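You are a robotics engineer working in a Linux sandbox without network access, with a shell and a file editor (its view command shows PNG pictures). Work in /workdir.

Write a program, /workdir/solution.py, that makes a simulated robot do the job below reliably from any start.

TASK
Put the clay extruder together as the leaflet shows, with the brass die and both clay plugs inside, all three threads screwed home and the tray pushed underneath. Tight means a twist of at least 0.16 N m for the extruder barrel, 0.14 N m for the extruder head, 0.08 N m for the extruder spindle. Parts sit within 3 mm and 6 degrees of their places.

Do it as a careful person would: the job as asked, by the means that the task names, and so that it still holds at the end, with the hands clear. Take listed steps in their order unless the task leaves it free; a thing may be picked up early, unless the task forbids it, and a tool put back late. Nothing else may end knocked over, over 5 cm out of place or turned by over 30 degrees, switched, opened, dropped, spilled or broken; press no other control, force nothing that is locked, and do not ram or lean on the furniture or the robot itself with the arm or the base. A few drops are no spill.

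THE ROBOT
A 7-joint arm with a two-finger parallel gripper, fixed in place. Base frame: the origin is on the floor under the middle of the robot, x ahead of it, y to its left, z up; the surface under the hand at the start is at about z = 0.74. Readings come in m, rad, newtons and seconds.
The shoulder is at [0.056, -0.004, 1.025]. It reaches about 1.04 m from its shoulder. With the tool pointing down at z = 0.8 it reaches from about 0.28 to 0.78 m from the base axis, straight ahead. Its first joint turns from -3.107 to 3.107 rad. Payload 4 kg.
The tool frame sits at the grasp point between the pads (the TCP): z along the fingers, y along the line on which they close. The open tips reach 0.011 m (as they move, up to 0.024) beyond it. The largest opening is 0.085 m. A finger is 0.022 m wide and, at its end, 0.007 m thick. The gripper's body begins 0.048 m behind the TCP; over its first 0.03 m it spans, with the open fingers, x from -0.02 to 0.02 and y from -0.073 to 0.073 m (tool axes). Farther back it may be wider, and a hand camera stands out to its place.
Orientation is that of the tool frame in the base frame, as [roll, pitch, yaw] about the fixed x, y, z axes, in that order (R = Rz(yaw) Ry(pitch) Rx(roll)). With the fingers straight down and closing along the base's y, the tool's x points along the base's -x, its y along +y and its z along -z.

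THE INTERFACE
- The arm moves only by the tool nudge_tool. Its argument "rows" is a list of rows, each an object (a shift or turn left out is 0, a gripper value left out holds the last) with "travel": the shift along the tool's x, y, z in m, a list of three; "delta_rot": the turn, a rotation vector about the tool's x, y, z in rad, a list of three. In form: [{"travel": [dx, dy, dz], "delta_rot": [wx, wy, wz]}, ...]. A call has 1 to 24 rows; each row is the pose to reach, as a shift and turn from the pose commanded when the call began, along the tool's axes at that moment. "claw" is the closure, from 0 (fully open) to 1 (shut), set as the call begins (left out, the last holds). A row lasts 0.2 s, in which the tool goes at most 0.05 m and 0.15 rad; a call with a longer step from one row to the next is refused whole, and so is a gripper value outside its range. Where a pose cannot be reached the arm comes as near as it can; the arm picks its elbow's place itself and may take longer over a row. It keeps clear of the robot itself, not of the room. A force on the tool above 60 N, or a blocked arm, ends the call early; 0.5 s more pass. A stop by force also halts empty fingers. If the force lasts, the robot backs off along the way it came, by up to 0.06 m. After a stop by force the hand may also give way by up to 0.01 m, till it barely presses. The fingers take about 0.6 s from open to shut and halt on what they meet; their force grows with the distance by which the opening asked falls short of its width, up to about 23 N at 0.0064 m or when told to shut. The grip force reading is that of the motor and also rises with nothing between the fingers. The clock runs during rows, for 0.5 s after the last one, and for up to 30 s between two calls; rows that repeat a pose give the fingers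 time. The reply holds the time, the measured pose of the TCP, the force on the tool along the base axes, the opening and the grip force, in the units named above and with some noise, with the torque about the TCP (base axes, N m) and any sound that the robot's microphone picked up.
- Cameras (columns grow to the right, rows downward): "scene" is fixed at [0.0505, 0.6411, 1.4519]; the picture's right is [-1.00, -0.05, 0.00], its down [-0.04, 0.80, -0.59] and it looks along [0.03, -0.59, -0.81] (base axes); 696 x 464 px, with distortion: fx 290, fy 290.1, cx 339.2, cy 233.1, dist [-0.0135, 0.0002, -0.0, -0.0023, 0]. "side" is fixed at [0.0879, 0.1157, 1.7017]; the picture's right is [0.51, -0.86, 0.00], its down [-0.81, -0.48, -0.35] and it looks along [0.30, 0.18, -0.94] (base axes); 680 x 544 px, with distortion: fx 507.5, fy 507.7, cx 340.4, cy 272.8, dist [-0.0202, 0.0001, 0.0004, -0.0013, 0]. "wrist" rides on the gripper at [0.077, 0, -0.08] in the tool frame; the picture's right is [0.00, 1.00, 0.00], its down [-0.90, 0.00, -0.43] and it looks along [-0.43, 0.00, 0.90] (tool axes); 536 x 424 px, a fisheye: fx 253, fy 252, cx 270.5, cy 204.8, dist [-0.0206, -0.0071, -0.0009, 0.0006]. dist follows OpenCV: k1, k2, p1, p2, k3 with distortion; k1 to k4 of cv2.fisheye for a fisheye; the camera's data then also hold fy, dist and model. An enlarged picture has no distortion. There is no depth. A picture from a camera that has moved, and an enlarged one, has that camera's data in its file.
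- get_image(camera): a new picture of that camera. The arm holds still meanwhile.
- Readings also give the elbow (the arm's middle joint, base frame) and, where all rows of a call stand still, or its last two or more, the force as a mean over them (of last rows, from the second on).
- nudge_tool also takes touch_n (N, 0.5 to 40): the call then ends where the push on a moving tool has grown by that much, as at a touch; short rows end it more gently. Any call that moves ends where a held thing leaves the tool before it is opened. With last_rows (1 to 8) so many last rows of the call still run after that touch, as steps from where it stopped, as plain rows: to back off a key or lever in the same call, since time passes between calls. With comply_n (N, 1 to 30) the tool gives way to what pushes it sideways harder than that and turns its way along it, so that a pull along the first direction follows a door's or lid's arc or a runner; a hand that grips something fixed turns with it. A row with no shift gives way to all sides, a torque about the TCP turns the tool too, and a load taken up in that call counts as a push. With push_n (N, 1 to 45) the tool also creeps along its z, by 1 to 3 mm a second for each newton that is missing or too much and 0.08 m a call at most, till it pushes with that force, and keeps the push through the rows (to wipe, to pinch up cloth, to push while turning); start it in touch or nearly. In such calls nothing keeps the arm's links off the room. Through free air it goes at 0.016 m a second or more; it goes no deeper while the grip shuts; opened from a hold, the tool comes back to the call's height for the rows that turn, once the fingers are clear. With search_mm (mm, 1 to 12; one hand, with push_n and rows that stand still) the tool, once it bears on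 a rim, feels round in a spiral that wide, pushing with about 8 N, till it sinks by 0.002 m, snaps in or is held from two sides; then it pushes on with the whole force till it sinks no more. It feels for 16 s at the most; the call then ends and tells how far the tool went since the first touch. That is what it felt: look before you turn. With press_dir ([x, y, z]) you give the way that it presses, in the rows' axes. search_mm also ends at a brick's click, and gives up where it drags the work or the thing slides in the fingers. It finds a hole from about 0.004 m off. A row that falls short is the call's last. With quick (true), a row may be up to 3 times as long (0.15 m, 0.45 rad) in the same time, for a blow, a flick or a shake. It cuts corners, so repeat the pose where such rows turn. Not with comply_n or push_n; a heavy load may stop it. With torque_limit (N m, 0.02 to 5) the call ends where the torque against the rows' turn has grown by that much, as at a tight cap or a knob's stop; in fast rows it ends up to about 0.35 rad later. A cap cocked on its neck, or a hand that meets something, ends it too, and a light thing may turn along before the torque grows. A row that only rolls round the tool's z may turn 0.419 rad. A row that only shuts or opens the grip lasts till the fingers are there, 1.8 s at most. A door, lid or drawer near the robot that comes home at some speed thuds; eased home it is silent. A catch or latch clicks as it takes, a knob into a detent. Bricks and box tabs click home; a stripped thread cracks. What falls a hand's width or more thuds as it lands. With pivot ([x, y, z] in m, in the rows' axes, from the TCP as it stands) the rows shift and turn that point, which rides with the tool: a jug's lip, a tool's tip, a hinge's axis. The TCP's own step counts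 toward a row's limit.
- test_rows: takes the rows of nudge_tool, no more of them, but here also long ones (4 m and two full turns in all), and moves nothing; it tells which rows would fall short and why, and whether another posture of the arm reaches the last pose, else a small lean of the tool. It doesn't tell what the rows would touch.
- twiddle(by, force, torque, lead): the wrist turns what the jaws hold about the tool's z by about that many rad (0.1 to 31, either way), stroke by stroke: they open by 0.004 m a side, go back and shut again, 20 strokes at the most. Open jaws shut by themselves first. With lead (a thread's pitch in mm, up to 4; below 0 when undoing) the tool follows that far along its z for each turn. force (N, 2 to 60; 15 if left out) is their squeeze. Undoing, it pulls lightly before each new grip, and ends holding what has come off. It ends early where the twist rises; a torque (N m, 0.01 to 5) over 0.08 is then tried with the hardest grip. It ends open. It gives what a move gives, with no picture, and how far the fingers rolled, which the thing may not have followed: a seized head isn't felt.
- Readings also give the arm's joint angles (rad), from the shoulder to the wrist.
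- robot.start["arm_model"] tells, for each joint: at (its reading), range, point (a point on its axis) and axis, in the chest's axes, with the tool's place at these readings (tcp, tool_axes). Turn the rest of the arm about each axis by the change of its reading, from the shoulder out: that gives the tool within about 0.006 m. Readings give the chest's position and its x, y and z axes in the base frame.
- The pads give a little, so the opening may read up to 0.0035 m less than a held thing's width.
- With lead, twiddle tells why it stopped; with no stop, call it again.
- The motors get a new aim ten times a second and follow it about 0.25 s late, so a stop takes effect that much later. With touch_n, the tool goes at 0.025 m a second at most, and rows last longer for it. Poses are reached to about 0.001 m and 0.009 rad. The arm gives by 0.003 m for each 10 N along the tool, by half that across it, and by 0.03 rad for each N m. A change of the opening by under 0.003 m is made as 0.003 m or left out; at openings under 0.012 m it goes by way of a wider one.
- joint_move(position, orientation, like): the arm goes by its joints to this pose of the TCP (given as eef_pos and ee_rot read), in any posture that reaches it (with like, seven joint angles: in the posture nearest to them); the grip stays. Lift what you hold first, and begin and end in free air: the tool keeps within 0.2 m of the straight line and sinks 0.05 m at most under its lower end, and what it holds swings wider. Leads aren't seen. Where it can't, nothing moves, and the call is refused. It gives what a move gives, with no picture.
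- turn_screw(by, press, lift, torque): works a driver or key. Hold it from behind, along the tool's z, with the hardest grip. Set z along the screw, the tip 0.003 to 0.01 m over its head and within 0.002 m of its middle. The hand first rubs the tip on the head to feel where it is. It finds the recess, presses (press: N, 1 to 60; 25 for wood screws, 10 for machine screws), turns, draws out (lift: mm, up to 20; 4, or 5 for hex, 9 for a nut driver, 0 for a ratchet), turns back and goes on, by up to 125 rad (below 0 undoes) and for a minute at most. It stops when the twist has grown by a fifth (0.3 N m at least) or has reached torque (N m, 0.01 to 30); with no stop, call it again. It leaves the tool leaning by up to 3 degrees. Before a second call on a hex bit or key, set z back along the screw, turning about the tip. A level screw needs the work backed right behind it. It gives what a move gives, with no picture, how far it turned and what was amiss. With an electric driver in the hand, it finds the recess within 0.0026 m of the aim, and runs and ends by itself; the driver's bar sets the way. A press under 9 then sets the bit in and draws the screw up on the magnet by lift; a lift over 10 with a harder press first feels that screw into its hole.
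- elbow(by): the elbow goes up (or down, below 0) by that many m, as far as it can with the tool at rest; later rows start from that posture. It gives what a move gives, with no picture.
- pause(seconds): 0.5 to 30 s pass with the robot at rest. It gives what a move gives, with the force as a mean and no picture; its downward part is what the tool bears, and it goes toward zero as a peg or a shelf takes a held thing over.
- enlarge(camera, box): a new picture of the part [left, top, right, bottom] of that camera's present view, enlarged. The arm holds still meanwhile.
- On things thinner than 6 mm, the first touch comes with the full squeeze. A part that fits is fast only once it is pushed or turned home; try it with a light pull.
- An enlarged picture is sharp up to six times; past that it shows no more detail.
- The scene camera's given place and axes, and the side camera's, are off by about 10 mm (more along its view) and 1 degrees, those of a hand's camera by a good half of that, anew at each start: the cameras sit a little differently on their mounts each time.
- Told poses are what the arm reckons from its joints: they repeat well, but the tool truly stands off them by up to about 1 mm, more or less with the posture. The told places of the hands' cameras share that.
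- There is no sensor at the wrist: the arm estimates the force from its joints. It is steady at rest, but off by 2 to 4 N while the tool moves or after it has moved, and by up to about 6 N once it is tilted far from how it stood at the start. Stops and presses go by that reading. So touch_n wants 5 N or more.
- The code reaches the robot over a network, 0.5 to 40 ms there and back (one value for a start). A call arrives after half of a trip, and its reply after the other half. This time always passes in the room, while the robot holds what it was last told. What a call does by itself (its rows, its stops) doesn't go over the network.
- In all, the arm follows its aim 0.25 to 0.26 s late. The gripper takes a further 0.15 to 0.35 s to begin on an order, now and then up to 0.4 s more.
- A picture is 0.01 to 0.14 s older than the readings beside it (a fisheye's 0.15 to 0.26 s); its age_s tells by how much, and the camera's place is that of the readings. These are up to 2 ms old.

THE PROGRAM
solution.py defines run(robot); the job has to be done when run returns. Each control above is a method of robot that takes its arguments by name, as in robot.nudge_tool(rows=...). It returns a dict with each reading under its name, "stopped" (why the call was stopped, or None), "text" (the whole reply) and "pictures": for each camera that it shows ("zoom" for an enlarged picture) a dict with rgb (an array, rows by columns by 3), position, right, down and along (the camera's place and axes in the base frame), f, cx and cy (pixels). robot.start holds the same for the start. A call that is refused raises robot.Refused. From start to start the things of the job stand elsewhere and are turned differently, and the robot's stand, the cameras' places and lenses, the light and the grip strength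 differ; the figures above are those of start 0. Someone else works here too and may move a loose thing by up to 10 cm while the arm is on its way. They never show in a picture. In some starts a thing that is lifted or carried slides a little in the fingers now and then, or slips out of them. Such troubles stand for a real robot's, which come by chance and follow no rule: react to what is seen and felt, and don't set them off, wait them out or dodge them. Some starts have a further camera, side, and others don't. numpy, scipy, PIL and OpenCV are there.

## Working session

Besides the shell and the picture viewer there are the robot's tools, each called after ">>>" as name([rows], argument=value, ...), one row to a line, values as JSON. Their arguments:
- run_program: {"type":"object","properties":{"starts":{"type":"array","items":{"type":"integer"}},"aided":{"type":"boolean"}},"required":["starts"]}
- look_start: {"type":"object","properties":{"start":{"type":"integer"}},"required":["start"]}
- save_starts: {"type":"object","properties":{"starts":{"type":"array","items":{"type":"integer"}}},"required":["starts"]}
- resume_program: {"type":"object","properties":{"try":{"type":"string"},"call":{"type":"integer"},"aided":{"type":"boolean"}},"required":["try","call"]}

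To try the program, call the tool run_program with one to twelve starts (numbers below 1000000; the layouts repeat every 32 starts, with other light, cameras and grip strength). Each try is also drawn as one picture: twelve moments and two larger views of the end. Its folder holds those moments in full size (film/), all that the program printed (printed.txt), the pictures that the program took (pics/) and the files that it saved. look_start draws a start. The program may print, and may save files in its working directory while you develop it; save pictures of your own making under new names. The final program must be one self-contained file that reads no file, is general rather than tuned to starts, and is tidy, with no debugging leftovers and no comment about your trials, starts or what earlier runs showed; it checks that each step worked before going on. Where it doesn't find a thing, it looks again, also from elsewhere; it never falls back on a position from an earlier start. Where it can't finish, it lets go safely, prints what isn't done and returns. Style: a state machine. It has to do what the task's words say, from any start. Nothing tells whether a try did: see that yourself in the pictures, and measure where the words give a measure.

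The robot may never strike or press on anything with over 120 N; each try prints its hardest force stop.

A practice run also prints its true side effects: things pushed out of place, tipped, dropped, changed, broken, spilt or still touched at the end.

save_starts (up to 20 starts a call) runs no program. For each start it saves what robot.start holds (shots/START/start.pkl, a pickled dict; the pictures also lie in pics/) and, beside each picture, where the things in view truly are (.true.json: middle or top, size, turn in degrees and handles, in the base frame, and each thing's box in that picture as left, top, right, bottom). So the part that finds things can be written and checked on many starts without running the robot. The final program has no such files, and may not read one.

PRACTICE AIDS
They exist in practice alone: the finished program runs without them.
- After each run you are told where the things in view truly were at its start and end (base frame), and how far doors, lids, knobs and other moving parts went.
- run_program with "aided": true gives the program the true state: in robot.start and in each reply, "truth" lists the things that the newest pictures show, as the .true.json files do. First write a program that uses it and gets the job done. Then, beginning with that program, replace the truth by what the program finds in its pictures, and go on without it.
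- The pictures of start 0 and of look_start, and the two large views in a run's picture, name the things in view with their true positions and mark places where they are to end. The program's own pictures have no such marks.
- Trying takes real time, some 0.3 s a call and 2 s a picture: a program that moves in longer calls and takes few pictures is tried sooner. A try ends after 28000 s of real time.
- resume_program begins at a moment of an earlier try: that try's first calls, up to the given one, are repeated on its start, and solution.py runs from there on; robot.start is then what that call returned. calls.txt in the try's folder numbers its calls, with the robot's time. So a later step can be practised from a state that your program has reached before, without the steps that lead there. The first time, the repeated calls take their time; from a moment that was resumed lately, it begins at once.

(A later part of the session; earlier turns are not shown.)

```bash
cd /workdir && cat src/55_survey.py src/60_work.py
```

```text
# ---------------------------------------------------------------- moving and looking

class Worker:
    """Moves the hand clear of what is known, and looks at things."""
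    CLOSE_LOOKS = list(product((0, 45, -45, 90, -90), ((0, 25), (25, 0), (45, 15)), (0.3, 0.37)))
    STAND_LOOKS = list(product((0, 45, -45), ((0, 15), (0, 0), (25, 0), (12, -8), (40, 5)), (0.3, 0.36, 0.42)))

    def __init__(self, robot):
        self.arm = Arm(robot)
        self.camera = Camera(self.arm)
        self.scene = Scene()
        self.planner = Planner(self.arm.kinematics, self.scene)
        self.base = self.arm.kinematics.base
        self.held = None
        self.grip = None

    def hold(self, thing, grip=None):
        """Notes what the hand holds, and how; None for nothing."""
        self.held, self.grip = thing, grip or self.grip
        self.camera.load = [(thing.shape, self.grip.hold)] if thing else []

    def held_pose(self):
        return self.arm.pose @ self.grip.hold

    def clearance(self, room, tool):
        gap = room.gap(tool, self.arm.width)
        return min(gap, room.load_gap(self.held.shape, tool @ self.grip.hold)) if self.held else gap

    def travel(self, goal):
        room = self.scene.room(self.held)
        route = self.planner.route(self.arm.pose, self.arm.joints, goal,
                                   lambda tool: self.clearance(room, tool), bool(self.held))
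        stopped = self.arm.sweep(route, step=0.025 if self.held else 0.04)
        if stopped:
            raise Setback(f"the arm was stopped on its way: {stopped}")
        self.arm.elbow_up()

    def viewpoint(self, point, distance, side, lean, slant):
        """The tool pose that shows the point from a distance; angles in degrees.

        Side turns the camera from the far side of the hand, lean tips the hand outward and
        slant is the angle between the tool's z and the line of sight.
        """
        outward = bearing(point - self.base)
        R = turn(lean * DEG * heading(outward - np.pi / 2)) @ Pose.of(point, -UP, heading(outward + side * DEG)).R
        ahead = self.camera.mount.p + distance * np.array([-np.sin(slant * DEG), 0, np.cos(slant * DEG)])
        return Pose(point - R @ ahead, R)

    def take_viewpoint(self, point, choices, hiders=(), size=0.04, floor=0.0):
        """Goes to the first handy one of the (side, (lean, slant), distance) choices.

        A region of that size is to be in view, and hand and load are to stay over the floor.
        """
        room = self.scene.room(self.held)
        probes = point + 0.015 * UP + np.array([size / 2 * heading(k * np.pi / 4) for k in range(8)])

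        def merit(tool):
            lowest = min(tool.p[2] - 0.025, (tool @ self.grip.hold).outer(self.held.shape.points)[:, 2].min()
                         if self.held else np.inf)
            ease = self.planner.ease(room, [(tool, self.arm.width)])
            if not ease or lowest < floor or self.held and self.clearance(room, tool) < 0.02:
                return 0.0
            return min(ease, 1.4) / (3 - 2 * Outlook(self.camera, tool).shows(probes, hiders).mean())

        tool = max((self.viewpoint(point, distance, side, *angles) for side, angles, distance in choices), key=merit)
        if not merit(tool):
            raise Setback("there is no place to look from")
        self.travel(tool)

    def chart(self, azimuth, distance=0.57, angles=(12, 12)):
        point = self.base + distance * heading(azimuth) + TABLE_Z * UP
        self.take_viewpoint(point, [(0, angles, 0.48), (0, (angles[0] + 8, angles[1] + 8), 0.46)])
        return Chart(self.camera.wide())

    def find_stand(self):
        """Looks round for the stand. The first time, it serves to measure the camera's mount."""
        known = self.scene.stand
        first = bearing((known or self.arm.pose).p - self.base)
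        for swivel in (0, 35, -35, 70, -70):
            found = patches(self.chart(first + swivel * DEG).masks["teal"], 6 * MM, 0.008)
            log('teal', [(len(p), p.mean(0)) for p in found])
            for patch in found:
                spot = np.r_[cv2.minAreaRect(np.float32(patch[:, :2]))[0], TABLE_Z]
                if np.linalg.norm((spot - self.base)[:2]) > 0.85:
                    continue
                rough = fit_stand(self.camera.close_up(spot, 0.28), Pose(spot))
                log('rough', round(rough.support, 2), round(rough.merit), rough.pose.p)
                if rough.support < 0.25:
                    continue
                if known is None:
                    self.scene.stand = self.measure_stand(levelled(rough.pose).p + 0.03 * UP)
                    return
                if self.refind_stand(Pose(spot, known.R), 0.05, 44) and self.refind_stand(self.scene.stand):
                    return
        raise Setback("the stand is not to be seen")

    def measure_stand(self, spot):
        views = []
        with self.scene.including(Thing(KINDS["stand"], levelled(Pose(spot)))):
            for side, near in ((100, 0.21), (35, 0.26), (-35, 0.21), (-100, 0.26)):
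                self.take_viewpoint(spot, product([side], [(0, 22), (10, 22), (20, 22), (30, 22)],
                                                  [near, near + 0.07]))
                views.append(self.camera.close_up(spot, 0.21))
        return calibrate(self.camera, views, spot)

    def refind_stand(self, guess, reach=8 * MM, turns=0):
        """Looks for the stand within that reach, and so many degrees, of a guess. Tells whether it is there."""
        scene, point = self.scene, guess.p + 0.03 * UP
        stack = [(kind.shape, guess.shifted(height * MM * UP)) for kind, height in scene.stack]
        crown = max(thing.points[:, 2].max() for thing in scene.fixed())
        self.take_viewpoint(point, self.STAND_LOOKS, stack, 0.15, crown + 0.015)
        view = self.camera.close_up(point, 0.2 + 2 * reach)
        guesses = [guess @ spun(angle * DEG) for angle in range(-turns, turns + 1, 4)]
        fit = fit_shape(STAND, view, guesses, grid(reach), spread([4, 4, 1], [0.3, 0.3, 3]), stack)
        log('refind stand', round(fit.support, 2), round(fit.merit), (fit.pose.p - guess.p) * 1000)
        found = fit.support > 0.45 and np.linalg.norm(fit.pose.p - guess.p) < reach
        if found:
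            scene.stand = levelled(fit.pose)
        return found

    def confirm_stand(self):
        """Makes sure that the stand is where it was last seen, or finds it anew."""
        if not (self.scene.stand and self.refind_stand(self.scene.stand)):
            self.find_stand()

    def identify(self, sighting, variant):
        """Looks closely at a patch of colour. Returns the thing that it is, or None."""
        scene, eye = self.scene, sighting.chart.eye
        point = sighting.spot + unit(eye - sighting.spot) * (0.03 if sighting.colour == "grey" else 0.01)
        beside = scene.near(point)
        self.take_viewpoint(point, self.CLOSE_LOOKS[6 * (variant % 3):], beside)
        view = self.camera.close_up(point, 0.16)
        kinds = [kind for kind in KINDS.values() if sighting.colour in kind.colours]
        fits = [(find_pose(scene, kind, view, eye, sighting.spot, beside), kind) for kind in kinds]
        fit, kind = max(fits, key=lambda entry: entry[0].merit)
        log('identify', sighting.colour, sighting.spot[:2], [(k.name, round(f.support, 2), round(f.merit)) for f, k in fits], 'T', round(angle_between(fit.pose.z, UP) / DEG), fit.pose.outer(kind.shape.middle))
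        return Thing(kind, fit.pose) if fit.support > 0.38 and fit.merit > 200 * kind.shape.size else None

    def survey(self, wanted, variant):
        """Charts the table and finds the loose things; wanted holds the names of those still needed."""
        scene = self.scene
        self.arm.set_opening(Arm.OPENING)
        self.confirm_stand()
        offset = scene.stand.p - self.base
        azimuth = bearing(offset) + (0, 9, -9)[variant % 3] * DEG
        charts = [self.chart(azimuth - 30 * DEG), self.chart(azimuth),
                  self.chart(azimuth, np.linalg.norm(offset[:2]) + 0.1, (32, 14)), self.chart(azimuth + 30 * DEG)]
        scene.table = find_table(charts)
        scene.boards = find_boards(charts, scene.table)
        clutter = [find_leaflet(charts[2], scene.table), find_cloth(charts, scene.table)]
        scene.clutter = np.vstack(clutter)
        scene.loose = scene.all("holder")
        known = [points for points in clutter if len(points)] + [scene.stand.outer(NECK.edges[:, :3])]
        for chart, points in product(charts, known + [thing.points for thing in scene.fixed()[1:]]):
            chart.claim(points)
        area = cv2.dilate(Chart.area(scene.table), disc(9 * MM)) > 0
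        area &= np.linalg.norm((Chart.GRID - self.base)[..., :2], axis=2) < 0.92
        log('survey', 'boards', [(b.p, round(bearing(b.x) / DEG)) for b in scene.boards], 'clutter', [len(c) for c in clutter])

        for colour in ("blue", "red", "yellow", "green", "grey"):
            for _ in range(12):
                missing = [name for name in wanted if len(scene.all(name)) < wanted.count(name)]
                if colour == "grey" and not any(colour in KINDS[name].colours for name in missing):
                    break
                sighting = next_sighting(charts, colour, area)
                if sighting is None:
                    break
                thing = self.identify(sighting, variant)
                sighting.chart.claim(sighting.spot + grid(0.02), [colour])
                if thing:
                    self.enter(thing)
                    for chart in charts:
                        chart.claim(thing.points, [colour, "grey"])

    def enter(self, thing):
        """Notes a thing, unless it is one that is known; an upright spindle stands in its holder."""
        if any(other.kind is thing.kind and np.linalg.norm(other.centre - thing.centre) < 0.02
               for other in self.scene.loose):
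            return
        self.scene.loose.append(thing)
        if thing.shape is SPINDLE and thing.tilt < 10 * DEG:
            self.scene.loose = [other for other in self.scene.loose if other.shape is not HOLDER]
            self.scene.loose.append(Thing(KINDS["holder"], thing.pose))


# ---------------------------------------------------------------- handling

class Handler(Worker):
    """Picks things up, keeps track of how they lie in the hand, and sets them down."""
    TOUCH = 7.0

    def __init__(self, robot):
        super().__init__(robot)
        self.taken_at = None

    def creep(self, goal, step=2 * MM):
        """Moves slowly toward the goal. Tells whether something was touched on the way."""
        stopped = self.arm.move(goal, step=step, touch_n=self.TOUCH)
        if self.held and not self.is_holding():
            raise Setback(f"the {self.held.name} slipped out of the fingers")
        return bool(stopped)

    def is_holding(self):
        spare = 6 * MM if self.held.shape is SPINDLE else 2.5 * MM
        return max(self.grip.width - 4 * MM, 0.6 * MM) < self.arm.width < self.grip.width + spare

    def grasp(self, thing, grip, tool):
        """Goes to the thing, sees where exactly it lies, and shuts the fingers on it."""
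        arm = self.arm
        if thing.shape is not SPINDLE:
            thing.pose = tool @ grip.hold
        arm.set_opening(grip.opening)
        self.travel(backed(tool, self.planner.BACK))
        view = self.camera.close_up(thing.centre, 1.2 * thing.shape.size + 0.02)
        fit = fit_shape(thing.shape, view, [thing.pose], grid(8 * MM), spread([4, 4, 1], [3, 3, 4]),
                        self.scene.near(thing.centre, thing))
        log('take', thing.name, 'lean', round(grip.lean / DEG), round(fit.support, 2), (fit.pose.outer(thing.shape.middle) - thing.centre) * 1000, 'tilt', round(thing.tilt / DEG, 1), round(angle_between(fit.pose.z, UP) / DEG, 1))
        if fit.support < 0.28:
            raise Setback(f"the {thing.name} is no longer where it was")
        tool = fit.pose @ thing.pose.inverse() @ tool
        thing.pose = fit.pose
        arm.move(backed(tool, 0.04))
        if self.creep(tool, 5 * MM) and np.linalg.norm(arm.pose.p - tool.p) > 2.5 * MM:
            raise Setback(f"the fingers met something on their way to the {thing.name}")
        arm.set_opening(0)
        self.taken_at, hold = arm.pose, arm.pose.inverse() @ thing.pose
        self.hold(thing, Grip(hold.shifted([0, grip.hold.p[1] - hold.p[1], 0]), grip.width))
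        if not self.is_holding():
            self.hold(None)
            raise Setback(f"the fingers did not close on the {thing.name} as they should")

    def take(self, thing, grip, tool):
        self.grasp(thing, grip, tool)
        if self.arm.move(self.arm.pose.shifted(self.planner.LIFT * UP), step=0.012):
            raise Setback(f"lifting the {thing.name} was stopped: {self.arm.stopped}")
        self.measure_hold()

    def measure_hold(self):
        """Sees how the held thing lies; it may have slid or turned between the pads."""
        shape, tool, guess = self.held.shape, self.arm.pose, self.held_pose()
        if not self.is_holding():
            raise Setback(f"the {self.held.name} slipped out of the fingers")
        view = self.camera.close_up(guess.outer(shape.middle), 1.2 * shape.size + 0.01)
        view.load = []
        spins = [guess @ spun(angle * DEG) for angle in (range(-30, 30, 5) if shape is SPINDLE else [0])]
        fit = fit_shape(shape, view, spins, grid(2 * MM, tool.x, tool.z), spread([2, 1, 1], [1.5, 2, 1.5], tool.R))
        pads = tool.p + (fingertip(self.grip.width) - 8 * MM) * tool.z
        turned = [nudged(fit.pose, np.r_[np.zeros(3), tool.y * angle * DEG], pads) for angle in range(-28, 29, 4)]
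        slid = fit_shape(shape, view, turned, grid(9 * MM, tool.x, tool.z), spread([4, 1, 4], [1.5, 5, 1.5], tool.R), tries=6)
        log('hold', self.held.name, round(fit.support, 2), round(fit.merit), round(slid.support, 2), round(slid.merit), *(np.round(np.r_[tool.R.T @ (f.pose.outer(shape.middle) - guess.outer(shape.middle)) * 1000, tool.R.T @ np.cross(guess.z, f.pose.z) / DEG], 1) for f in (fit, slid)))
        if slid.merit > fit.merit + 8:
            fit = slid
        if fit.support < 0.25:
            raise Setback(f"the {self.held.name} cannot be made out in the hand")
        self.hold(self.held, Grip(tool.inverse() @ fit.pose, self.grip.width))
        self.held.pose = fit.pose

    def let_go(self):
        """Opens the hand and draws it back."""
        if self.held:
            self.held.pose = self.held_pose()
            self.hold(None)
        self.arm.set_opening(max(self.grip.opening, self.arm.width + 6 * MM))
        self.draw_back()

    def draw_back(self):
        kinematics = self.arm.kinematics
        inward = -heading(bearing(self.arm.pose.p - self.base))
        self.arm.move(backed(self.arm.pose, 0.025), step=0.015)
        for pull in (0, 0.02):
            goal = backed(self.arm.aim, 0.035).shifted(pull * inward)
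            if kinematics.slack(kinematics.solve(goal)) > 0:
                self.arm.move(goal)
                return

    def set_down(self):
        """Lays the held thing in a free place, or else back where it was taken."""
        tool = self.planner.berth(self.held, self.grip, self.held.kind.set_downs) or self.taken_at
        self.travel(tool.shifted(0.025 * UP))
        self.creep(tool.shifted(-2 * MM * UP), 3 * MM)
        self.let_go()

    def sighting_pose(self, tool, top):
        """A pose near that of the tool from which the hand and its load leave the top in view."""
        room, points = self.scene.room(self.held), top.points[::len(top.points) // 150]
        points = points[points[:, 2] > top.points[:, 2].max() - 0.065]

        def merit(pose):
            if not self.planner.ease(room, [(pose, self.arm.width)]) or self.clearance(room, pose) < 8 * MM:
                return -1.0
            share = Outlook(self.camera, pose).shows(points).mean()
            return min(share, 0.45) - np.linalg.norm(pose.p - tool.p)

        steps = np.arange(-4, 5) * 0.045
        log('share', Outlook(self.camera, tool).shows(points).mean())
        if merit(tool) > 0.3:
            return tool
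        return max((tool.shifted(shift) for shift in product(steps, steps, [0.0])), key=merit)

    def sight(self, view, top, *beside):
        """The stand's pose as it appears from here, going by one part of the stack; None if that is not seen."""
        hiders = [(thing.shape, thing.pose) for thing in [*self.scene.fixed(), *beside] if thing.kind is not top.kind]
        spins = range(0, top.kind.period, 5) or [0]
        fit = fit_shape(top.shape, view, [top.pose @ spun(angle * DEG) for angle in spins], grid(5 * MM),
                        spread([3, 3, 0.7], [0.3, 0.3, 2]), hiders)
        crown = top.shape.height * UP
        shift = fit.pose.outer(crown) - top.pose.outer(crown)
        log('sight', top.name, round(fit.support, 2), round(fit.merit), np.round(shift * 1000, 1))
        if fit.support < 0.33 or np.linalg.norm(shift) > 8 * MM:
            return None
        return (levelled(fit.pose) if top.shape is STAND else self.scene.stand).at_height(TABLE_Z).shifted(
            shift * [0, 0, 1] if top.shape is STAND else shift)

    def slide_stand(self, shift):
        """Draws the stand over the table by its neck, or by the barrel once that is on."""
        arm, scene, planner = self.arm, self.scene, self.planner
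        height, inset, leans = (95, 12, (45, 60, 75)) if len(scene.stack) > 1 else (62, 3, (0, 12, 24, 36))
        room, rated = scene.room(), []
        for lean, spin in product(either_way(*leans), range(0, 360, 15)):
            grip = pinch_grip(height * MM * UP, 44 * MM, inset * MM, lean * DEG, spin * DEG, lean / 12 * MM)
            tool = scene.stand @ grip.hold.inverse()
            reach = planner.ease(room, [(tool, grip.opening), (backed(tool, 0.05), grip.opening)])
            slack = arm.kinematics.slack(arm.kinematics.solve(tool.shifted(shift)))
            rated.append((reach * (slack > 0.1), tool, grip))
        ease, tool, grip = max(rated, key=lambda entry: entry[0])
        if not ease:
            raise Setback("the hand cannot get at the stand")
        self.hold(None, grip)
        arm.set_opening(grip.opening)
        self.travel(backed(tool, 0.05))
        if self.creep(tool, 5 * MM):
            raise Setback("the fingers met something on their way to the stand")
        arm.set_opening(0)
        if abs(arm.width - grip.width) < 3 * MM:
            start = arm.pose
            arm.move(start.shifted(shift), step=4 * MM)
            scene.stand = scene.stand.shifted((arm.pose.p - start.p) * [1, 1, 0])
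        self.let_go()
        self.confirm_stand()
```

```bash
cd /workdir && cat src/70_job.py
```

```text
# ---------------------------------------------------------------- the job

@dataclass(frozen=True)
class Step:
    """A part and the heights (mm over the table) of its foot as it goes in."""
    name: str
    entry: float            # where it meets the stack
    engaged: float          # below which it may be let go
    rest: float             # where it stops by itself
    seat: float             # where it belongs
    torque: float = 0       # N m that screw it home, with a margin
    purchase: float = 0     # how far over its foot the fingertips stay for that
    pitch: float = 1.5

    kind = property(lambda self: KINDS[self.name])
    drops_in = property(lambda self: self.entry - self.rest > 20)


STEPS = [Step("die", 64, 61.5, 59.8, 59.8),
         Step("barrel", 74, 65, 58.5, 54, 0.26, 62),
         Step("plug", 142, 138, 74, 74),
         Step("plug", 142, 138, 97, 97),
         Step("piston", 142, 138, 120, 120),
         Step("head", 142, 138.5, 136.5, 132, 0.23, 0),
         Step("spindle", 158, 156.3, 154.5, 144, 0.14, 48, 2.5),
         Step("tray", 16, 10, 10, 10)]
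TRAY_OUT = -103             # mm along the tunnel, of the tray's middle: before the mouth,
TRAY_HOME = -23             # and against the back wall


class State(Enum):
    SURVEY = "survey"
    FETCH = "fetch"
    REARRANGE = "rearrange"
    DRAW_STAND = "draw_stand"
    INSERT = "insert"
    REGRIP = "regrip"
    SCREW = "screw"
    CHECK = "check"
    SLIDE_TRAY = "slide_tray"
    REGRIP_TRAY = "regrip_tray"
    SEAT_TRAY = "seat_tray"
    CHECK_TRAY = "check_tray"
    RECOVER = "recover"
    FINISH = "finish"
    DONE = "done"


class Assembly:
    """The state machine. Each state is a method that returns the next state."""
    MOST_SETBACKS = 10      # in one step
    MOST_STATES = 60        # in one step
    STROKES = 6.9           # rad that a part is turned before the hand is centred anew
    STROKE_START = 1.2      # the last joint's angle that leaves room for full strokes

    def __init__(self, robot):
        self.robot = robot
        self.hand = Handler(robot)
        self.arm, self.scene, self.planner = self.hand.arm, self.hand.scene, self.hand.planner
        self.steps = list(STEPS)
        self.surveys = self.setbacks = self.states = 0
        self.offered = False        # whether the step's part may be on the stand already
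        self.foot = 0.0             # its height there, in mm
        self.tight = False          # whether it has been screwed till the twist rose
        self.seen = None            # the stand's pose as it appears from the hand's present place
        self.tray = None

    step = property(lambda self: self.steps[0])

    def run(self):
        state = State.SURVEY
        while state is not State.DONE:
            log('==', state.name, self.steps[0].name if self.steps else '')
            try:
                following = getattr(self, state.value)()
            except (Setback, self.robot.Refused) as trouble:
                print(f"{state.value}: {trouble}")
                log('SETBACK', trouble)
                self.setbacks += 1
                following = State.DONE if state is State.FINISH else State.RECOVER
            self.states += 1
            spent = self.setbacks > self.MOST_SETBACKS or self.states > self.MOST_STATES
            state = State.FINISH if spent and following is not State.DONE else following
        print("Not done: " + ", ".join(step.name for step in self.steps) if self.steps
              else "The extruder is assembled.")

    def next_step(self):
        step = self.steps.pop(0)
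        if self.steps:
            self.scene.stack.append((step.kind, step.seat))
        self.setbacks = self.states = 0
        self.offered = self.tight = False
        return State.FETCH if self.steps else State.FINISH

    def goals(self, short=0):
        """The poses at which the step's part may be let go, or those so many mm short of them."""
        if self.step.kind.shape is TRAY:
            return [self.scene.on_stand(self.step.rest, TRAY_HOME - short)]
        return all_round(self.scene.on_stand(self.step.entry - 3 + short))

    def survey(self):
        wanted = [step.name for step in self.steps]
        for _ in range(2):
            self.hand.survey(wanted, self.surveys)
            self.surveys += 1
            if all(len(self.scene.all(name)) >= wanted.count(name) for name in wanted):
                break
        return State.FETCH

    def fetch(self):
        things = self.scene.all(self.step.name)
        if not things:
            raise Setback(f"the {self.step.name} is not to be seen")
        if self.steps[1:] and self.planner.stand_shift() is not None:
            return State.DRAW_STAND
        for thing in things:
            pick = self.planner.direct_pick(thing, self.goals())
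            if pick:
                self.hand.take(thing, *pick)
                self.offered = True
                return State.SLIDE_TRAY if thing.shape is TRAY else State.INSERT
        return State.REARRANGE

    def rearrange(self):
        for thing in self.scene.all(self.step.name):
            pick = self.planner.roundabout_pick(thing)
            if pick:
                self.hand.take(thing, *pick)
                self.hand.set_down()
                return State.SURVEY
        raise Setback(f"the hand cannot get at the {self.step.name}")

    def draw_stand(self):
        self.hand.slide_stand(self.planner.stand_shift())
        return State.FETCH

    def hover(self, lift, top):
        """Brings the held part near its goal, sighting the top of the stack on the way."""
        hand, step = self.hand, self.step
        point, size = top.pose.outer(0.8 * top.shape.height * UP), 0.19 if top.shape is STAND else 0.09
        for _ in range(3):
            grip = hand.grip
            ease, tool = self.planner.best_tool(self.scene.room(hand.held), self.goals(3), grip,
                                                self.STROKE_START if step.torque else 0.0)
            if not ease:
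                raise Setback(f"the {step.name} cannot be brought to its place as it is held")
            tool = tool.shifted(lift)
            aside = hand.sighting_pose(tool, top)
            hand.travel(aside)
            self.seen = hand.sight(hand.camera.close_up(point, size), top)
            if self.seen is None:
                raise Setback("the stand is not where it was")
            if aside is not tool:
                hand.travel(tool)
            hand.measure_hold()
            if angle_between(hand.grip.hold.z, grip.hold.z) < 4 * DEG:
                return
        raise Setback(f"the {step.name} keeps turning in the fingers")

    def insert(self):
        hand, arm, step = self.hand, self.arm, self.step
        self.hover(0.03 * UP, self.scene.top())
        room, part = self.scene.room(hand.held), hand.held_pose()
        upright = Pose(self.seen.p, swing(part.z, UP) @ part.R)

        def tool_at(foot):
            return upright.shifted(foot * MM * UP) @ hand.grip.hold.inverse()

        def foot():
            return self.seen.inner(hand.held_pose().p)[2] / MM

        lowest = step.entry - 10 if step.drops_in else step.rest - 3
        while lowest < step.engaged - 1 and min(room.gap(tool_at(lowest), width) for width in
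                                                (hand.grip.width, hand.grip.opening)) < 1 * MM:
            lowest += 1
        arm.settle(tool_at(step.entry + 4))
        hand.creep(tool_at(lowest))
        log('insert', step.name, 'foot', foot(), 'lowest', lowest, arm.force)
        if foot() > step.engaged:
            arm.follow([arm.aim] * 3, push_n=8, search_mm=4, press_dir=(arm.aim.R.T @ -UP).tolist())
            log('searched', 'foot', foot(), arm.stopped)
        self.foot = foot()
        if not hand.is_holding():
            raise Setback(f"the {step.name} slipped out of the fingers")
        if self.foot > step.engaged + 1.3:
            arm.move(tool_at(step.entry + 30), step=0.01)
            raise Setback(f"the {step.name} did not go in")
        self.scene.loose.remove(hand.held)
        if step.torque and angle_between(arm.pose.z, -UP) < 3 * DEG:
            return State.SCREW
        hand.let_go()
        return State.CHECK

    def screwing_pose(self, side):
        """The upright hand round the step's part, with its camera toward the side."""
        height = (self.foot + self.step.purchase) * MM + fingertip(self.hand.grip.width)
        return Pose.of(self.seen.p + height * UP, -UP, side)

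    def regrip(self):
        hand, arm, step = self.hand, self.arm, self.step
        part = Thing(step.kind, self.scene.on_stand(self.foot))
        hand.hold(None, grips(step.kind)[0])
        self.seen = self.scene.stand
        side = heading(bearing(self.seen.p - hand.base) + self.STROKE_START)
        arm.set_opening(hand.grip.opening)
        with self.scene.including(part):
            hand.travel(backed(self.screwing_pose(side), 0.045))
        self.seen = hand.sight(hand.camera.close_up(part.centre, 1.3 * part.shape.size), part)
        if self.seen is None:
            raise Setback(f"the {step.name} is not where it was")
        if hand.creep(self.screwing_pose(side), 5 * MM):
            raise Setback(f"the fingers met something on their way to the {step.name}")
        arm.settle(self.screwing_pose(side))
        if self.tight:
            arm.call("twiddle", by=-2.2, lead=-step.pitch, torque=2 * step.torque)
        if self.tight or self.foot > step.rest + 1.5:
            arm.set_opening(0)
            hand.creep(arm.aim.shifted(-7 * MM * UP))
        return State.SCREW

    def screw(self):
        hand, arm, step = self.hand, self.arm, self.step
        hand.hold(None)
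        side, self.foot = arm.pose.x, min(self.foot, step.rest)
        sink = step.pitch * self.STROKES / (2 * np.pi)
        for _ in range(int((step.rest - step.seat) / sink) + 4):
            roll = arm.joints[6]
            arm.call("twiddle", by=self.STROKES, lead=step.pitch, torque=step.torque)
            if arm.stopped:
                break
            self.foot = max(step.seat, self.foot - sink)
            start = self.screwing_pose(side)
            arm.sweep([start @ spun((roll - arm.joints[6]) / 2), start])
            arm.elbow_up()
            arm.settle(start)
        self.tight = "twist" in (arm.stopped or "")
        hand.let_go()
        arm.elbow_up()
        if not self.tight:
            raise Setback(f"the {step.name} did not come tight")
        return State.CHECK

    def fit_on_stack(self, view, stand, feet):
        """The best fit of the step's part on the stand's axis, with its foot near one of these heights."""
        kind = self.step.kind
        guesses = [stand.shifted(foot * MM * UP) @ spun(angle * DEG)
                   for foot in feet for angle in range(0, kind.period, 5) or [0]]
        stack = [(thing.shape, thing.pose.shifted(stand.p - self.scene.stand.p)) for thing in self.scene.fixed()
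                 if thing.shape is not PLUG]
        return fit_shape(kind.shape, view, guesses, grid(1.6 * MM), spread([0.8, 0.8, 3], [1, 1, 4]), stack)

    def check(self):
        """Measures how high the step's part sits on the stack."""
        hand, step, scene = self.hand, self.step, self.scene
        part = Thing(step.kind, scene.on_stand(step.rest))
        self.arm.set_opening(Arm.OPENING)
        sides = np.roll((0, 60, -60), self.setbacks)
        if step.drops_in:
            point, size = scene.on_stand(step.entry - 15).p, 0.07
            looks = product(sides, ((0, 8), (12, 4), (24, 16), (30, 28)), (0.18,))
        else:
            point, size = part.centre - 0.015 * UP, 0.17 if step.seat < 100 else 0.13
            looks = product(sides, ((0, 38), (45, 5), (30, -10), (22, -15)), (0.24, 0.3))
        with scene.including(part):
            hand.take_viewpoint(point, looks)
        view = hand.camera.close_up(point, size)
        seen = hand.sight(view, scene.top(), part)
        if seen is None:
            raise Setback("the stand is not where it was")
        scene.stand = levelled(seen)
        fit = self.fit_on_stack(view, seen, np.arange(step.seat, step.rest + 9, 2))
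        least = 0.33
        if step.drops_in:
            least = max(0.6, self.fit_on_stack(view, seen, [step.seat - PLUG.height / MM]).support)
        self.foot = seen.inner(fit.pose.p)[2] / MM
        log('check', step.name, round(fit.support, 2), round(fit.merit), 'foot', round(self.foot, 2), 'seat', step.seat, 'tilt', round(angle_between(fit.pose.z, UP) / DEG, 1), np.round(seen.inner(fit.pose.p)[:2] * 1000, 1), 'least', round(least, 2))
        play = 11 if part.shape is PLUG else 3
        if fit.support < least or self.foot < step.seat - play:
            self.offered = False
            return State.SURVEY
        if step.torque:
            return self.next_step() if self.tight and self.foot < step.seat + 1.8 else State.REGRIP
        if self.foot > step.seat + play:
            raise Setback(f"the {step.name} sits too high")
        return self.next_step()

    def tray_pose(self, depth, height):
        """The tool's pose with the held tray at that place before or in the tunnel."""
        return self.seen @ Pose(np.array([0, depth, height]) * MM) @ self.hand.grip.hold.inverse()

    def slide_tray(self):
        hand, step = self.hand, self.step
        self.hover((TRAY_OUT - TRAY_HOME + 3) * MM * self.scene.stand.y + 0.028 * UP, self.scene.fixed()[0])
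        if (hand.creep(self.tray_pose(TRAY_OUT, step.entry), 5 * MM)
                or hand.creep(self.tray_pose(TRAY_HOME - 8, step.entry - 1), 4 * MM)):
            log('tray stop', self.seen.inner(hand.held_pose().p) * 1000, self.arm.force)
            self.arm.move(self.tray_pose(TRAY_OUT, step.entry + 1), step=0.01)
            raise Setback("the tray met something on its way into the tunnel")
        self.scene.loose.remove(hand.held)
        return State.SEAT_TRAY

    def seat_tray(self):
        """Pushes the held tray against the back wall and lets it down."""
        hand, arm, step = self.hand, self.arm, self.step
        arm.settle(self.tray_pose(TRAY_HOME - 4, step.seat + 2))
        hand.creep(self.tray_pose(TRAY_HOME + 2, step.seat + 2), 1 * MM)
        log('seated', self.seen.inner(hand.held_pose().p) * 1000, self.arm.force, arm.stopped)
        hand.creep(arm.pose.shifted(-2 * MM * UP), 1 * MM)
        hand.let_go()
        return State.CHECK_TRAY

    def check_tray(self):
        hand, scene = self.hand, self.scene
        point = scene.on_stand(30, -60).p
        stack = [(thing.shape, thing.pose) for thing in scene.fixed()]
        hand.take_viewpoint(point, product((0, 60, -60), ((10, 5), (20, 15), (30, 22), (35, 10)), (0.3, 0.36)), stack[1:])
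        view = hand.camera.close_up(point, 0.19)
        stand = fit_shape(STAND, view, [scene.stand], grid(8 * MM), spread([4, 4, 0.5], [0.3, 0.3, 2]), stack[1:])
        guesses = [stand.pose @ Pose(np.array([0, depth, self.step.seat]) * MM)
                   for depth in range(TRAY_HOME, -70, -4)]
        fit = fit_shape(TRAY, view, guesses, grid(4 * MM), spread([3, 3, 0.5], [0.5, 0.5, 3]), stack)
        miss = stand.pose.inner(fit.pose.p)[:2] / MM - [0, TRAY_HOME]
        log('tray', round(stand.support, 2), (stand.pose.p - scene.stand.p) * 1000, round(fit.support, 2), 'miss', miss, 'yaw', wrap(bearing(fit.pose.x) - bearing(stand.pose.x)) / DEG)
        if min(stand.support, fit.support) < 0.4:
            self.offered = False
            return State.SURVEY
        scene.stand, self.tray = levelled(stand.pose), Thing(self.step.kind, fit.pose)
        return self.next_step() if np.linalg.norm(miss) < 2.2 else State.REGRIP_TRAY

    def regrip_tray(self):
        """Takes hold of the tray where it lies in the tunnel."""
        room, checked = self.scene.room(), self.tray.centre
        ease, tool, grip = max(((*self.planner.best_tool(room, [self.tray.pose], grip), grip)
                                for grip in grips(self.step.kind)), key=lambda pick: pick[0] - pick[2].cost)
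        if not ease:
            raise Setback("the hand cannot get at the tray in the tunnel")
        with self.scene.including(self.tray):
            self.hand.grasp(self.tray, grip, tool)
        self.seen = self.scene.stand.shifted(self.tray.centre - checked)
        return State.SEAT_TRAY

    def recover(self):
        hand, arm = self.hand, self.arm
        arm.call("pause", seconds=1.5)
        if hand.held and hand.is_holding():
            if self.offered and self.setbacks % 3:
                hand.confirm_stand()
                return State.SLIDE_TRAY if hand.held.shape is TRAY else State.INSERT
            hand.set_down()
            self.offered = False
        else:
            hand.hold(None)
            if arm.pose.p[2] < TABLE_Z + 0.25:
                arm.set_opening(max(arm.width + 6 * MM, 0.012))
                hand.draw_back()
        arm.elbow_up()
        if not self.offered:
            return State.SURVEY
        hand.confirm_stand()
        return State.CHECK_TRAY if self.step.kind.shape is TRAY else State.CHECK

    def finish(self):
        """Leaves the hand empty and high above the table."""
        hand = self.hand
        if hand.held and hand.is_holding():
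            hand.set_down()
        hand.hold(None)
        azimuth = bearing(self.arm.pose.p - hand.base)
        hand.travel(Pose.of(hand.base + 0.42 * heading(azimuth) + (TABLE_Z + 0.33) * UP, -UP, heading(azimuth)))
        return State.DONE


def run(robot):
    Assembly(robot).run()
```

```bash
cd /workdir && cat src/25_shapes.py src/30_cam.py src/35_fit.py
```

```text
# ---------------------------------------------------------------- shapes (sizes in mm)

class Region:
    """The inside of a polygon, less a thin skin."""

    def __init__(self, polygon):
        self.cell = max(0.1 * MM, np.ptp(polygon) / 1600)
        self.corner = polygon.min(0) - 10 * self.cell
        cells = np.round((polygon - self.corner) / self.cell).astype(np.int32)
        mask = cv2.fillPoly(np.zeros(cells.max(0)[::-1] + 10, np.uint8), [cells], 1)
        self.mask = cv2.erode(mask, np.ones((5, 5), np.uint8)) > 0

    def holds(self, u, v):
        column = np.clip((u - self.corner[0]) / self.cell + 0.5, 0, self.mask.shape[1] - 1)
        row = np.clip((v - self.corner[1]) / self.cell + 0.5, 0, self.mask.shape[0] - 1)
        return self.mask[row.astype(int), column.astype(int)]


def strokes(corners, spacing=1.5 * MM):
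    """Points and directions along a line through the corners."""
    corners = np.asarray(corners, float)
    legs = np.diff(corners, axis=0)
    marks = np.r_[0, np.cumsum(np.linalg.norm(legs, axis=1))]
    count = max(2, round(marks[-1] / spacing))
    at = (np.arange(count) + 0.5) / count * marks[-1]
    leg = np.searchsorted(marks, at) - 1
    return np.hstack([corners[leg] + unit(legs)[leg] * (at - marks[leg])[:, None], unit(legs)[leg]])


class Lathe:
    """A solid of revolution from its (radius, height) profile."""

    def __init__(self, profile):
        self.profile = np.array(profile, float) * MM
        self.region = Region(np.vstack([self.profile, self.profile[::-1] * [-1, 1]])
                             if self.profile[0, 0] == 0 else self.profile)
        rings = []
        for radius, z in profile:
            count = int(np.clip(8 * np.ceil(radius / 2), 0, 96))
            c, s = (f(np.arange(count) * 2 * np.pi / max(count, 1)) for f in (np.cos, np.sin))
            rings.append(np.column_stack([radius * MM * c, radius * MM * s, 0 * c + z * MM,
                                          -s, c, 0 * c]))
        self.edges = np.vstack(rings)

    def holds(self, points):
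        return self.region.holds(np.hypot(points[..., 0], points[..., 1]), points[..., 2])

    def outline(self, eye):
        lines = [self.edges]
        for (r0, z0), (r1, z1) in zip(self.profile, self.profile[1:]):
            if z1 - z0 > 3.5 * MM and np.hypot(*eye[:2]) > 1.2 * r0 and abs(r1 - r0) < 1 * MM:
                for side in (-1, 1):
                    out = heading(bearing(eye) + side * np.arccos(r0 / np.hypot(*eye[:2])))
                    lines.append(strokes([r0 * out + z0 * UP, r1 * out + z1 * UP], 1 * MM))
        return np.vstack(lines)


class Prism:
    """An upright solid on a polygon, with a bevel round its top, less the prism cut out of it."""

    def __init__(self, polygon, low, high, bevel=0.0, cut=None):
        polygon = np.array(polygon, float) * MM
        top = polygon - bevel * MM * np.sign(polygon - polygon.mean(0))
        self.low, self.shoulder, self.high = low * MM, (high - bevel) * MM, high * MM
        self.region, self.cut = Region(polygon), cut
        loops = [(polygon, self.low), (polygon, self.shoulder)] + [(top, self.high)] * bool(bevel)
        lines = [strokes([[*corner, z] for corner in [*loop, loop[0]]], 2 * MM) for loop, z in loops]
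        if len(polygon) == 4:
            lines += [strokes([[*c, self.low], [*c, self.shoulder]], 2 * MM) for c in polygon]
        self.edges = np.vstack(lines + ([cut.edges] if cut else []))

    def holds(self, points):
        x, y, z = np.moveaxis(points, -1, 0)
        inside = (z > self.low + 0.2 * MM) & (z < self.shoulder - 0.2 * MM) & self.region.holds(x, y)
        return inside & ~self.cut.holds(points) if self.cut else inside

    def outline(self, eye):
        return self.edges


def rectangle(x0, x1, y0, y1):
    return [(x0, y0), (x1, y0), (x1, y1), (x0, y1)]


def rounded(half_x, half_y, radius):
    return [(sx * (half_x - radius) + radius * np.cos(a), sy * (half_y - radius) + radius * np.sin(a))
            for k, (sx, sy) in enumerate([(1, 1), (-1, 1), (-1, -1), (1, -1)])
            for a in (k + np.linspace(0, 1, 5)) * np.pi / 2]


def lobed(radius, depth):
    return [(radius + depth * np.cos(6 * a)) * heading(a)[:2] for a in np.arange(96) * np.pi / 48]


class Shape:
    """A thing made of solids; its foot is at z = 0."""
    STRIDE = np.r_[0.5:3:0.5, 3:12:1.0, 12:130:2.5] * MM

    def __init__(self, *solids):
        self.solids = solids
        self.points = np.vstack([solid.edges[:, :3] for solid in solids])
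        self.middle = (self.points.min(0) + self.points.max(0)) / 2
        self.size = 2 * np.linalg.norm(self.points - self.middle, axis=1).max()
        self.height = self.points[:, 2].max()
        self.low, self.high = self.points.min(0), self.points.max(0)
        steps = [np.linspace(a + 0.4 * MM, b - 0.4 * MM, int((b - a) / (4.5 * MM)) + 2)
                 for a, b in zip(self.low, self.high)]
        cells = np.stack(np.meshgrid(*steps, indexing="ij"), -1)
        solid = np.any([part.holds(cells) for part in solids], 0)
        self.skin = np.vstack([self.points[::2], cells[solid & ~ndimage.binary_erosion(solid)]])

    def outline(self, eye):
        return np.vstack([solid.outline(eye) for solid in self.solids])

    def hides(self, points, eye):
        way = unit(eye - points)
        skip = np.maximum(((self.middle - points) * way).sum(1) - self.size / 2, 0)
        stride = skip[:, None] + self.STRIDE[self.STRIDE < self.size]
        rays = points[:, None] + way[:, None] * stride[..., None]
        return np.any([solid.holds(rays).any(1) for solid in self.solids], 0)


PLATE_TOP = 10 * MM
BOARD_TOP = 12 * MM
NECK = Lathe([(22, 52), (22, 63), (21, 64), (16, 64), (15, 63), (15, 52)])
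STAND = Shape(Prism(rectangle(-75, 75, -65, 65), 0, 10, 1),
              Prism(rectangle(-41, 41, -34, 40), 10, 52, 0.6, Prism(rectangle(-31, 31, -34, 32), 10, 42)), NECK)
DIE = Shape(Lathe([(3, 0), (14.5, 0), (14.5, 4.2), (20.5, 4.2), (20.5, 13), (19.5, 14), (3, 14)]))
BARREL = Shape(Lathe([(24, 0), (27.2, 0.4), (27.2, 23.7), (22, 24), (22, 76), (22, 87), (21.1, 88),
                      (19.4, 88), (18.3, 86.8), (18.3, 20), (22.6, 20), (22.6, 1.4)]))
PLUG = Shape(Lathe([(0, 0), (15.5, 0), (17, 1.6), (17, 21.4), (15.5, 23), (0, 23)]))
PISTON = Shape(Lathe([(0, 0), (16.5, 0), (17.55, 1.1), (17.55, 4), (17.55, 6), (17.55, 9.1),
                      (16.7, 10), (8, 10), (8, 23), (7, 24), (0, 24)]))
HEAD = Shape(Lathe([(22.6, 0), (27.4, 0), (27.4, 16), (12.4, 16), (12.4, 26), (7.3, 26),
                    (6.2, 25), (6.2, 10), (22.6, 10)]))
SPINDLE = Shape(Lathe([(0, 0), (5, 0), (6, 1), (6, 55), (0, 55)]),
                Prism(lobed(21.1, 1.75), 55, 65), Prism(lobed(19.4, 1.75), 65, 67))
TRAY = Shape(Prism(rounded(28, 55, 5.5), 0, 20, cut=Prism(rounded(25.4, 52.4, 3), 2, 20)))
HOLDER = Shape(Lathe([(0, 0), (29, 0), (29, 30), (0, 30)]))
BOARD = Shape(Prism(rectangle(-135, 135, -160, 160), 0, 12))


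def fingertip(opening):
    """How far the fingertips reach beyond the TCP."""
    return np.sqrt((57.1 * MM) ** 2 - (opening / 2 - 4.9 * MM) ** 2) - 32.5 * MM


def hand_boxes(opening, body=True):
    """Low and high corners (tool frame) of boxes round the fingers, links, palm, wrist and camera."""
    def paired(boxes):
        return np.vstack([boxes, np.array(boxes)[:, [0, 4, 2, 3, 1, 5]] * [1, -1, 1, 1, -1, 1]])

    y, tip = opening / 2 / MM, fingertip(opening) / MM
    crank = 34 * DEG - np.arcsin((y - 4.9) / 57.1)
    out, back = 37.6 + 31.8 * np.cos(crank), -77 + 31.8 * np.sin(crank)
    finger = [[-11, y, tip - 8, 11, y + 7.5, tip], [-11, y, tip - 40, 11, y + 15, tip - 7],
              [-16, y, tip - 56, 16, y + 17, tip - 38]]
    links = [[-14, 0, -100, 14, y + 32.5, tip - 44], [-14, 0, -100, 14, out, back],
             [-14, 0, -100, 14, (out + y + 40) / 2, (back + tip - 37) / 2],
             [-20, 0, -100, 20, y + 15, tip - 50]]
    palm = [[-20, -42, -100, 20, 42, -68]]
    rest = [[-42, -42, -360, 42, 42, -95], [-53, -20, -120, 0, 20, -80],
            [0, -15, -125, 98, 15, -78], [0, -46, -172, 78, 46, -128]]
    boxes = np.vstack([paired(finger), paired(links), palm + rest * body]) * MM
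    return boxes[:, :3], boxes[:, 3:]


# ---------------------------------------------------------------- the hand's camera

def picture_pose(picture):
    return Pose.of(picture["position"], np.array(picture["along"]), np.array(picture["right"]))


def project(lens, points):
    """Pixels of points that are given in the camera's frame."""
    x, y, z = np.moveaxis(np.asarray(points), -1, 0)
    if lens.get("model") == "fisheye":
        radius = np.hypot(x, y) + 1e-12
        theta = np.arctan2(radius, z)
        scale = theta * np.polyval([*lens["dist"][::-1], 1], theta ** 2) / radius
    else:
        scale = 1 / np.maximum(z, 1e-6)
    return np.stack([lens["cx"] + lens["f"] * scale * x,
                     lens["cy"] + lens.get("fy", lens["f"]) * scale * y], -1)


class Camera:
    """The wrist camera. Its mount is the camera's pose in the tool's frame."""

    def __init__(self, arm):
        self.arm = arm
        self.lens = arm.robot.get_image(camera="wrist")["pictures"]["wrist"]
        self.told_mount = arm.pose.inverse() @ picture_pose(self.lens)
        self.mount = self.told_mount
        self.load = []      # (shape, pose in the tool's frame) of what the hand holds

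    def wide(self):
        return View(self, self.arm.robot.get_image(camera="wrist")["pictures"]["wrist"])

    def close_up(self, point, size):
        """An enlarged picture of a region of that size round the point."""
        seen = (self.arm.pose @ self.mount).inner(point)
        height, width = self.lens["rgb"].shape[:2]
        half = np.clip(size / 2 * self.lens["f"] / np.linalg.norm(seen), 40, height / 2 - 1)
        u, v = np.clip(project(self.lens, seen), half, [width - half, height - half])
        box = [int(u - half), int(v - half), int(u + half), int(v + half)]
        return View(self, self.arm.robot.enlarge(camera="wrist", box=box)["pictures"]["zoom"])


class Outlook:
    """What the camera would have before it with the tool at a pose."""
    BLUR = np.array([1.5, 0, 1.5]) * MM     # how far the hand may seem to reach into the picture

    def __init__(self, camera, tool):
        self.camera = camera
        self.tool = tool
        self.lens = camera.lens
        self.told = tool @ camera.told_mount
        self.opening = camera.arm.width
        self.load = [(shape, tool @ hold) for shape, hold in camera.load]

    @property
    def eye(self):
        """The camera's pose, corrected by what is known of its mount."""
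        return self.told @ self.camera.told_mount.inverse() @ self.camera.mount

    def pixels(self, points):
        return project(self.lens, self.eye.inner(points))

    def shows(self, points, hiders=(), margin=3):
        """Which points are in the picture and not behind the hand, its load or a (shape, pose)."""
        u, v = self.pixels(points).T
        height, width = self.lens["rgb"].shape[:2]
        start = self.tool.inner(points)
        ray = self.camera.mount.p - start + 1e-9
        seen = (u > margin) & (u < width - margin) & (v > margin) & (v < height - margin)
        seen &= unit(-ray) @ self.camera.mount.z > 0.53
        for low, high in zip(*hand_boxes(self.opening, body=False)):
            a, b = (low - start) / ray, (high + self.BLUR - start) / ray
            enter, leave = np.minimum(a, b).max(1), np.maximum(a, b).min(1)
            seen &= ~((enter < leave) & (leave > 0) & (enter < 1))
        for shape, pose in [*hiders, *self.load]:
            seen[seen] = ~shape.hides(pose.inner(points[seen]), pose.inner(self.eye.p))
        return seen


class View(Outlook):
    """A picture with the pose of the tool that took it."""

    def __init__(self, camera, picture):
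        super().__init__(camera, camera.arm.pose)
        self.lens = picture
        self.told = picture_pose(picture)
        self.rgb = picture["rgb"]
        self.smooth = cv2.GaussianBlur(self.rgb.astype(np.float32), (0, 0), 0.8)

    def edges(self, shape, pose, beside=(), most=1200):
        """The shape's visible edge points (its own frame), their pixels and normals."""
        lines = shape.outline(pose.inner(self.eye.p))
        lines = lines[::len(lines) // most + 1]
        lines = lines[self.shows(pose.outer(lines[:, :3]), [(shape, pose), *beside])]
        pixels = self.pixels(pose.outer(lines[:, :3]))
        along = unit(self.pixels(pose.outer(lines[:, :3] + 0.1 * MM * lines[:, 3:])) - pixels)
        return lines[:, :3], pixels, along[:, ::-1] * [1, -1]

    def sample(self, pixels, image=None):
        maps = np.asarray(pixels, np.float32)
        return cv2.remap(self.smooth if image is None else image, maps[..., 0], maps[..., 1],
                         cv2.INTER_LINEAR, borderMode=cv2.BORDER_REPLICATE)

    def nearest_edges(self, pixels, normals, reach):
        """For each pixel: how far along its normal the likeliest edge lies, and its weight."""
        steps = np.arange(-np.ceil(reach) - 2, np.ceil(reach) + 2.1, 0.5)
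        line = pixels[:, None] + normals[:, None] * steps[:, None]
        along = 2 * normals[:, None, ::-1] * [1, -1]
        left, middle, right = (self.sample(line + k * along) for k in (-1, 0, 1))
        mean = (left + middle + right) / 3
        slope = np.linalg.norm(mean[:, 2:] - mean[:, :-2], axis=2)
        askew = np.linalg.norm(right - left, axis=2)[:, 2:-2] / 4
        before, here, after = slope[:, :-2], slope[:, 1:-1], slope[:, 2:]
        offset = steps[2:-2] + 0.25 * (before - after) / np.minimum(before - 2 * here + after, -1e-6)
        weight = here ** 2 / (here ** 2 + 3.5 ** 2) * np.clip(1.3 - 2 * askew / (here + 1e-6), 0, 1)
        weight *= (here >= before) & (here > after)
        merit = weight * here ** 0.25 * np.exp(-np.minimum((offset / reach) ** 2, 50))
        pick = np.arange(len(pixels)), merit.argmax(1)
        return np.clip(offset[pick], -3 * reach, 3 * reach), weight[pick]


# ---------------------------------------------------------------- fitting shapes to edges

@dataclass
class Fit:
    pose: Pose
    support: float = 0.0    # the share of the shape's visible edges that the picture shows
    merit: float = -1e3     # grows with the length of the edges shown, falls with that of the others


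def spread(shift, tilt, frame=np.eye(3)):
    """Stiffness of a prior that lets a pose go by these shifts (mm) and turns (degrees)."""
    both = np.kron(np.eye(2), frame)
    return both @ np.diag(1 / np.r_[np.array(shift) * MM, np.array(tilt) * DEG] ** 2) @ both.T


def grid(reach, first=(1, 0, 0), second=(0, 1, 0)):
    """Shifts in a plane, up to the reach."""
    steps = np.linspace(-reach, reach, 2 * min(round(reach / (0.8 * MM)), 20) + 1)
    u, v = (a.reshape(-1, 1) for a in np.meshgrid(steps, steps))
    return (u * first + v * second)[(u * u + v * v).ravel() <= 1.05 * reach ** 2]


def nudged(pose, change, centre):
    R = turn(change[3:])
    return Pose(centre + R @ (pose.p - centre) + change[:3], R @ pose.R)


def edge_field(view, blur):
    """Per pixel, the doubled direction of the edge there, fading where there is none."""
    gx, gy = (cv2.Sobel(view.smooth, cv2.CV_32F, *d, scale=1 / 8) for d in ((1, 0), (0, 1)))
    xx, xy, yy = (cv2.GaussianBlur((a * b).sum(2), (0, 0), 1.0)
                  for a, b in ((gx, gx), (gx, gy), (gy, gy)))
    return cv2.GaussianBlur(np.dstack([xx - yy, 2 * xy]) / (xx + yy + 16)[..., None], (0, 0), blur)


def search(shape, view, guesses, shifts, beside=()):
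    """The guesses, each moved by the shift that suits it best, the likeliest first."""
    centre = guesses[0].outer(shape.middle)
    scale = view.lens["f"] / np.linalg.norm(centre - view.eye.p)
    lines = edge_field(view, max(0.7, 0.4 * scale * np.linalg.norm(shifts[0] - shifts[1 % len(shifts)])))
    ranked = []
    for guess in guesses:
        _, pixels, normals = view.edges(shape, guess, beside, 300)
        if len(pixels) < 12:
            continue
        (nx, ny), centre = normals.T, guess.outer(shape.middle)
        moves = view.pixels(centre + shifts) - view.pixels(centre)
        found = view.sample(pixels[None] + moves[:, None], lines)
        score = (found[..., 0] * (nx * nx - ny * ny) + found[..., 1] * 2 * nx * ny).mean(1)
        ranked.append((score.max(), guess.shifted(shifts[score.argmax()])))
    return [pose for _, pose in sorted(ranked, key=lambda entry: -entry[0])]


def refine(shape, view, pose, prior, beside=(), anchor=None, reaches=(1.6, 1.1, 0.8, 0.55, 0.4, 0.3)):
    """Draws the shape's edges onto the picture's; the prior holds the pose to the anchor."""
    anchor = anchor or pose
    scale = view.lens["f"] / np.linalg.norm(pose.outer(shape.middle) - view.eye.p)
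    for reach in np.maximum(np.array(reaches) * MM * scale, 1.2):
        points, pixels, normals = view.edges(shape, pose, beside)
        if len(points) < 20:
            return Fit(pose)
        centre = pose.outer(shape.middle)
        J = np.column_stack([
            ((view.pixels(nudged(pose, 1e-5 * d, centre).outer(points)) - pixels) * normals).sum(1)
            for d in np.eye(6)]) / 1e-5
        offset, weight = view.nearest_edges(pixels, normals, reach)
        drift = np.r_[centre - anchor.outer(shape.middle), rotvec(pose.R @ anchor.R.T)]
        change = np.zeros(6)
        for _ in range(3):
            trust = 0.15 * weight * np.clip(1 - ((offset - J @ change) / (1.6 * reach)) ** 2, 0, 1) ** 2
            change = np.linalg.solve(J.T @ (J * trust[:, None]) + prior,
                                     J.T @ (trust * offset) - prior @ drift)
        pose = nudged(pose, change, centre)
    hits = weight * np.exp(-((offset - J @ change) / reach) ** 2)
    _, cell = np.unique(pixels // (2 * MM * scale) @ [1, 1e4], return_inverse=True)
    shown = ndimage.maximum(hits, cell, np.arange(cell.max() + 1))
    drift += change
    return Fit(pose, hits.mean(), np.sum(shown - 0.4) - 0.4 * min(drift @ prior @ drift, 50))


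def fit_shape(shape, view, guesses, shifts, prior, beside=(), tries=4):
    fits = [refine(shape, view, pose, prior, beside)
            for pose in search(shape, view, guesses, shifts, beside)[:tries]]
    return max(fits, key=lambda fit: fit.merit, default=Fit(guesses[0]))
```

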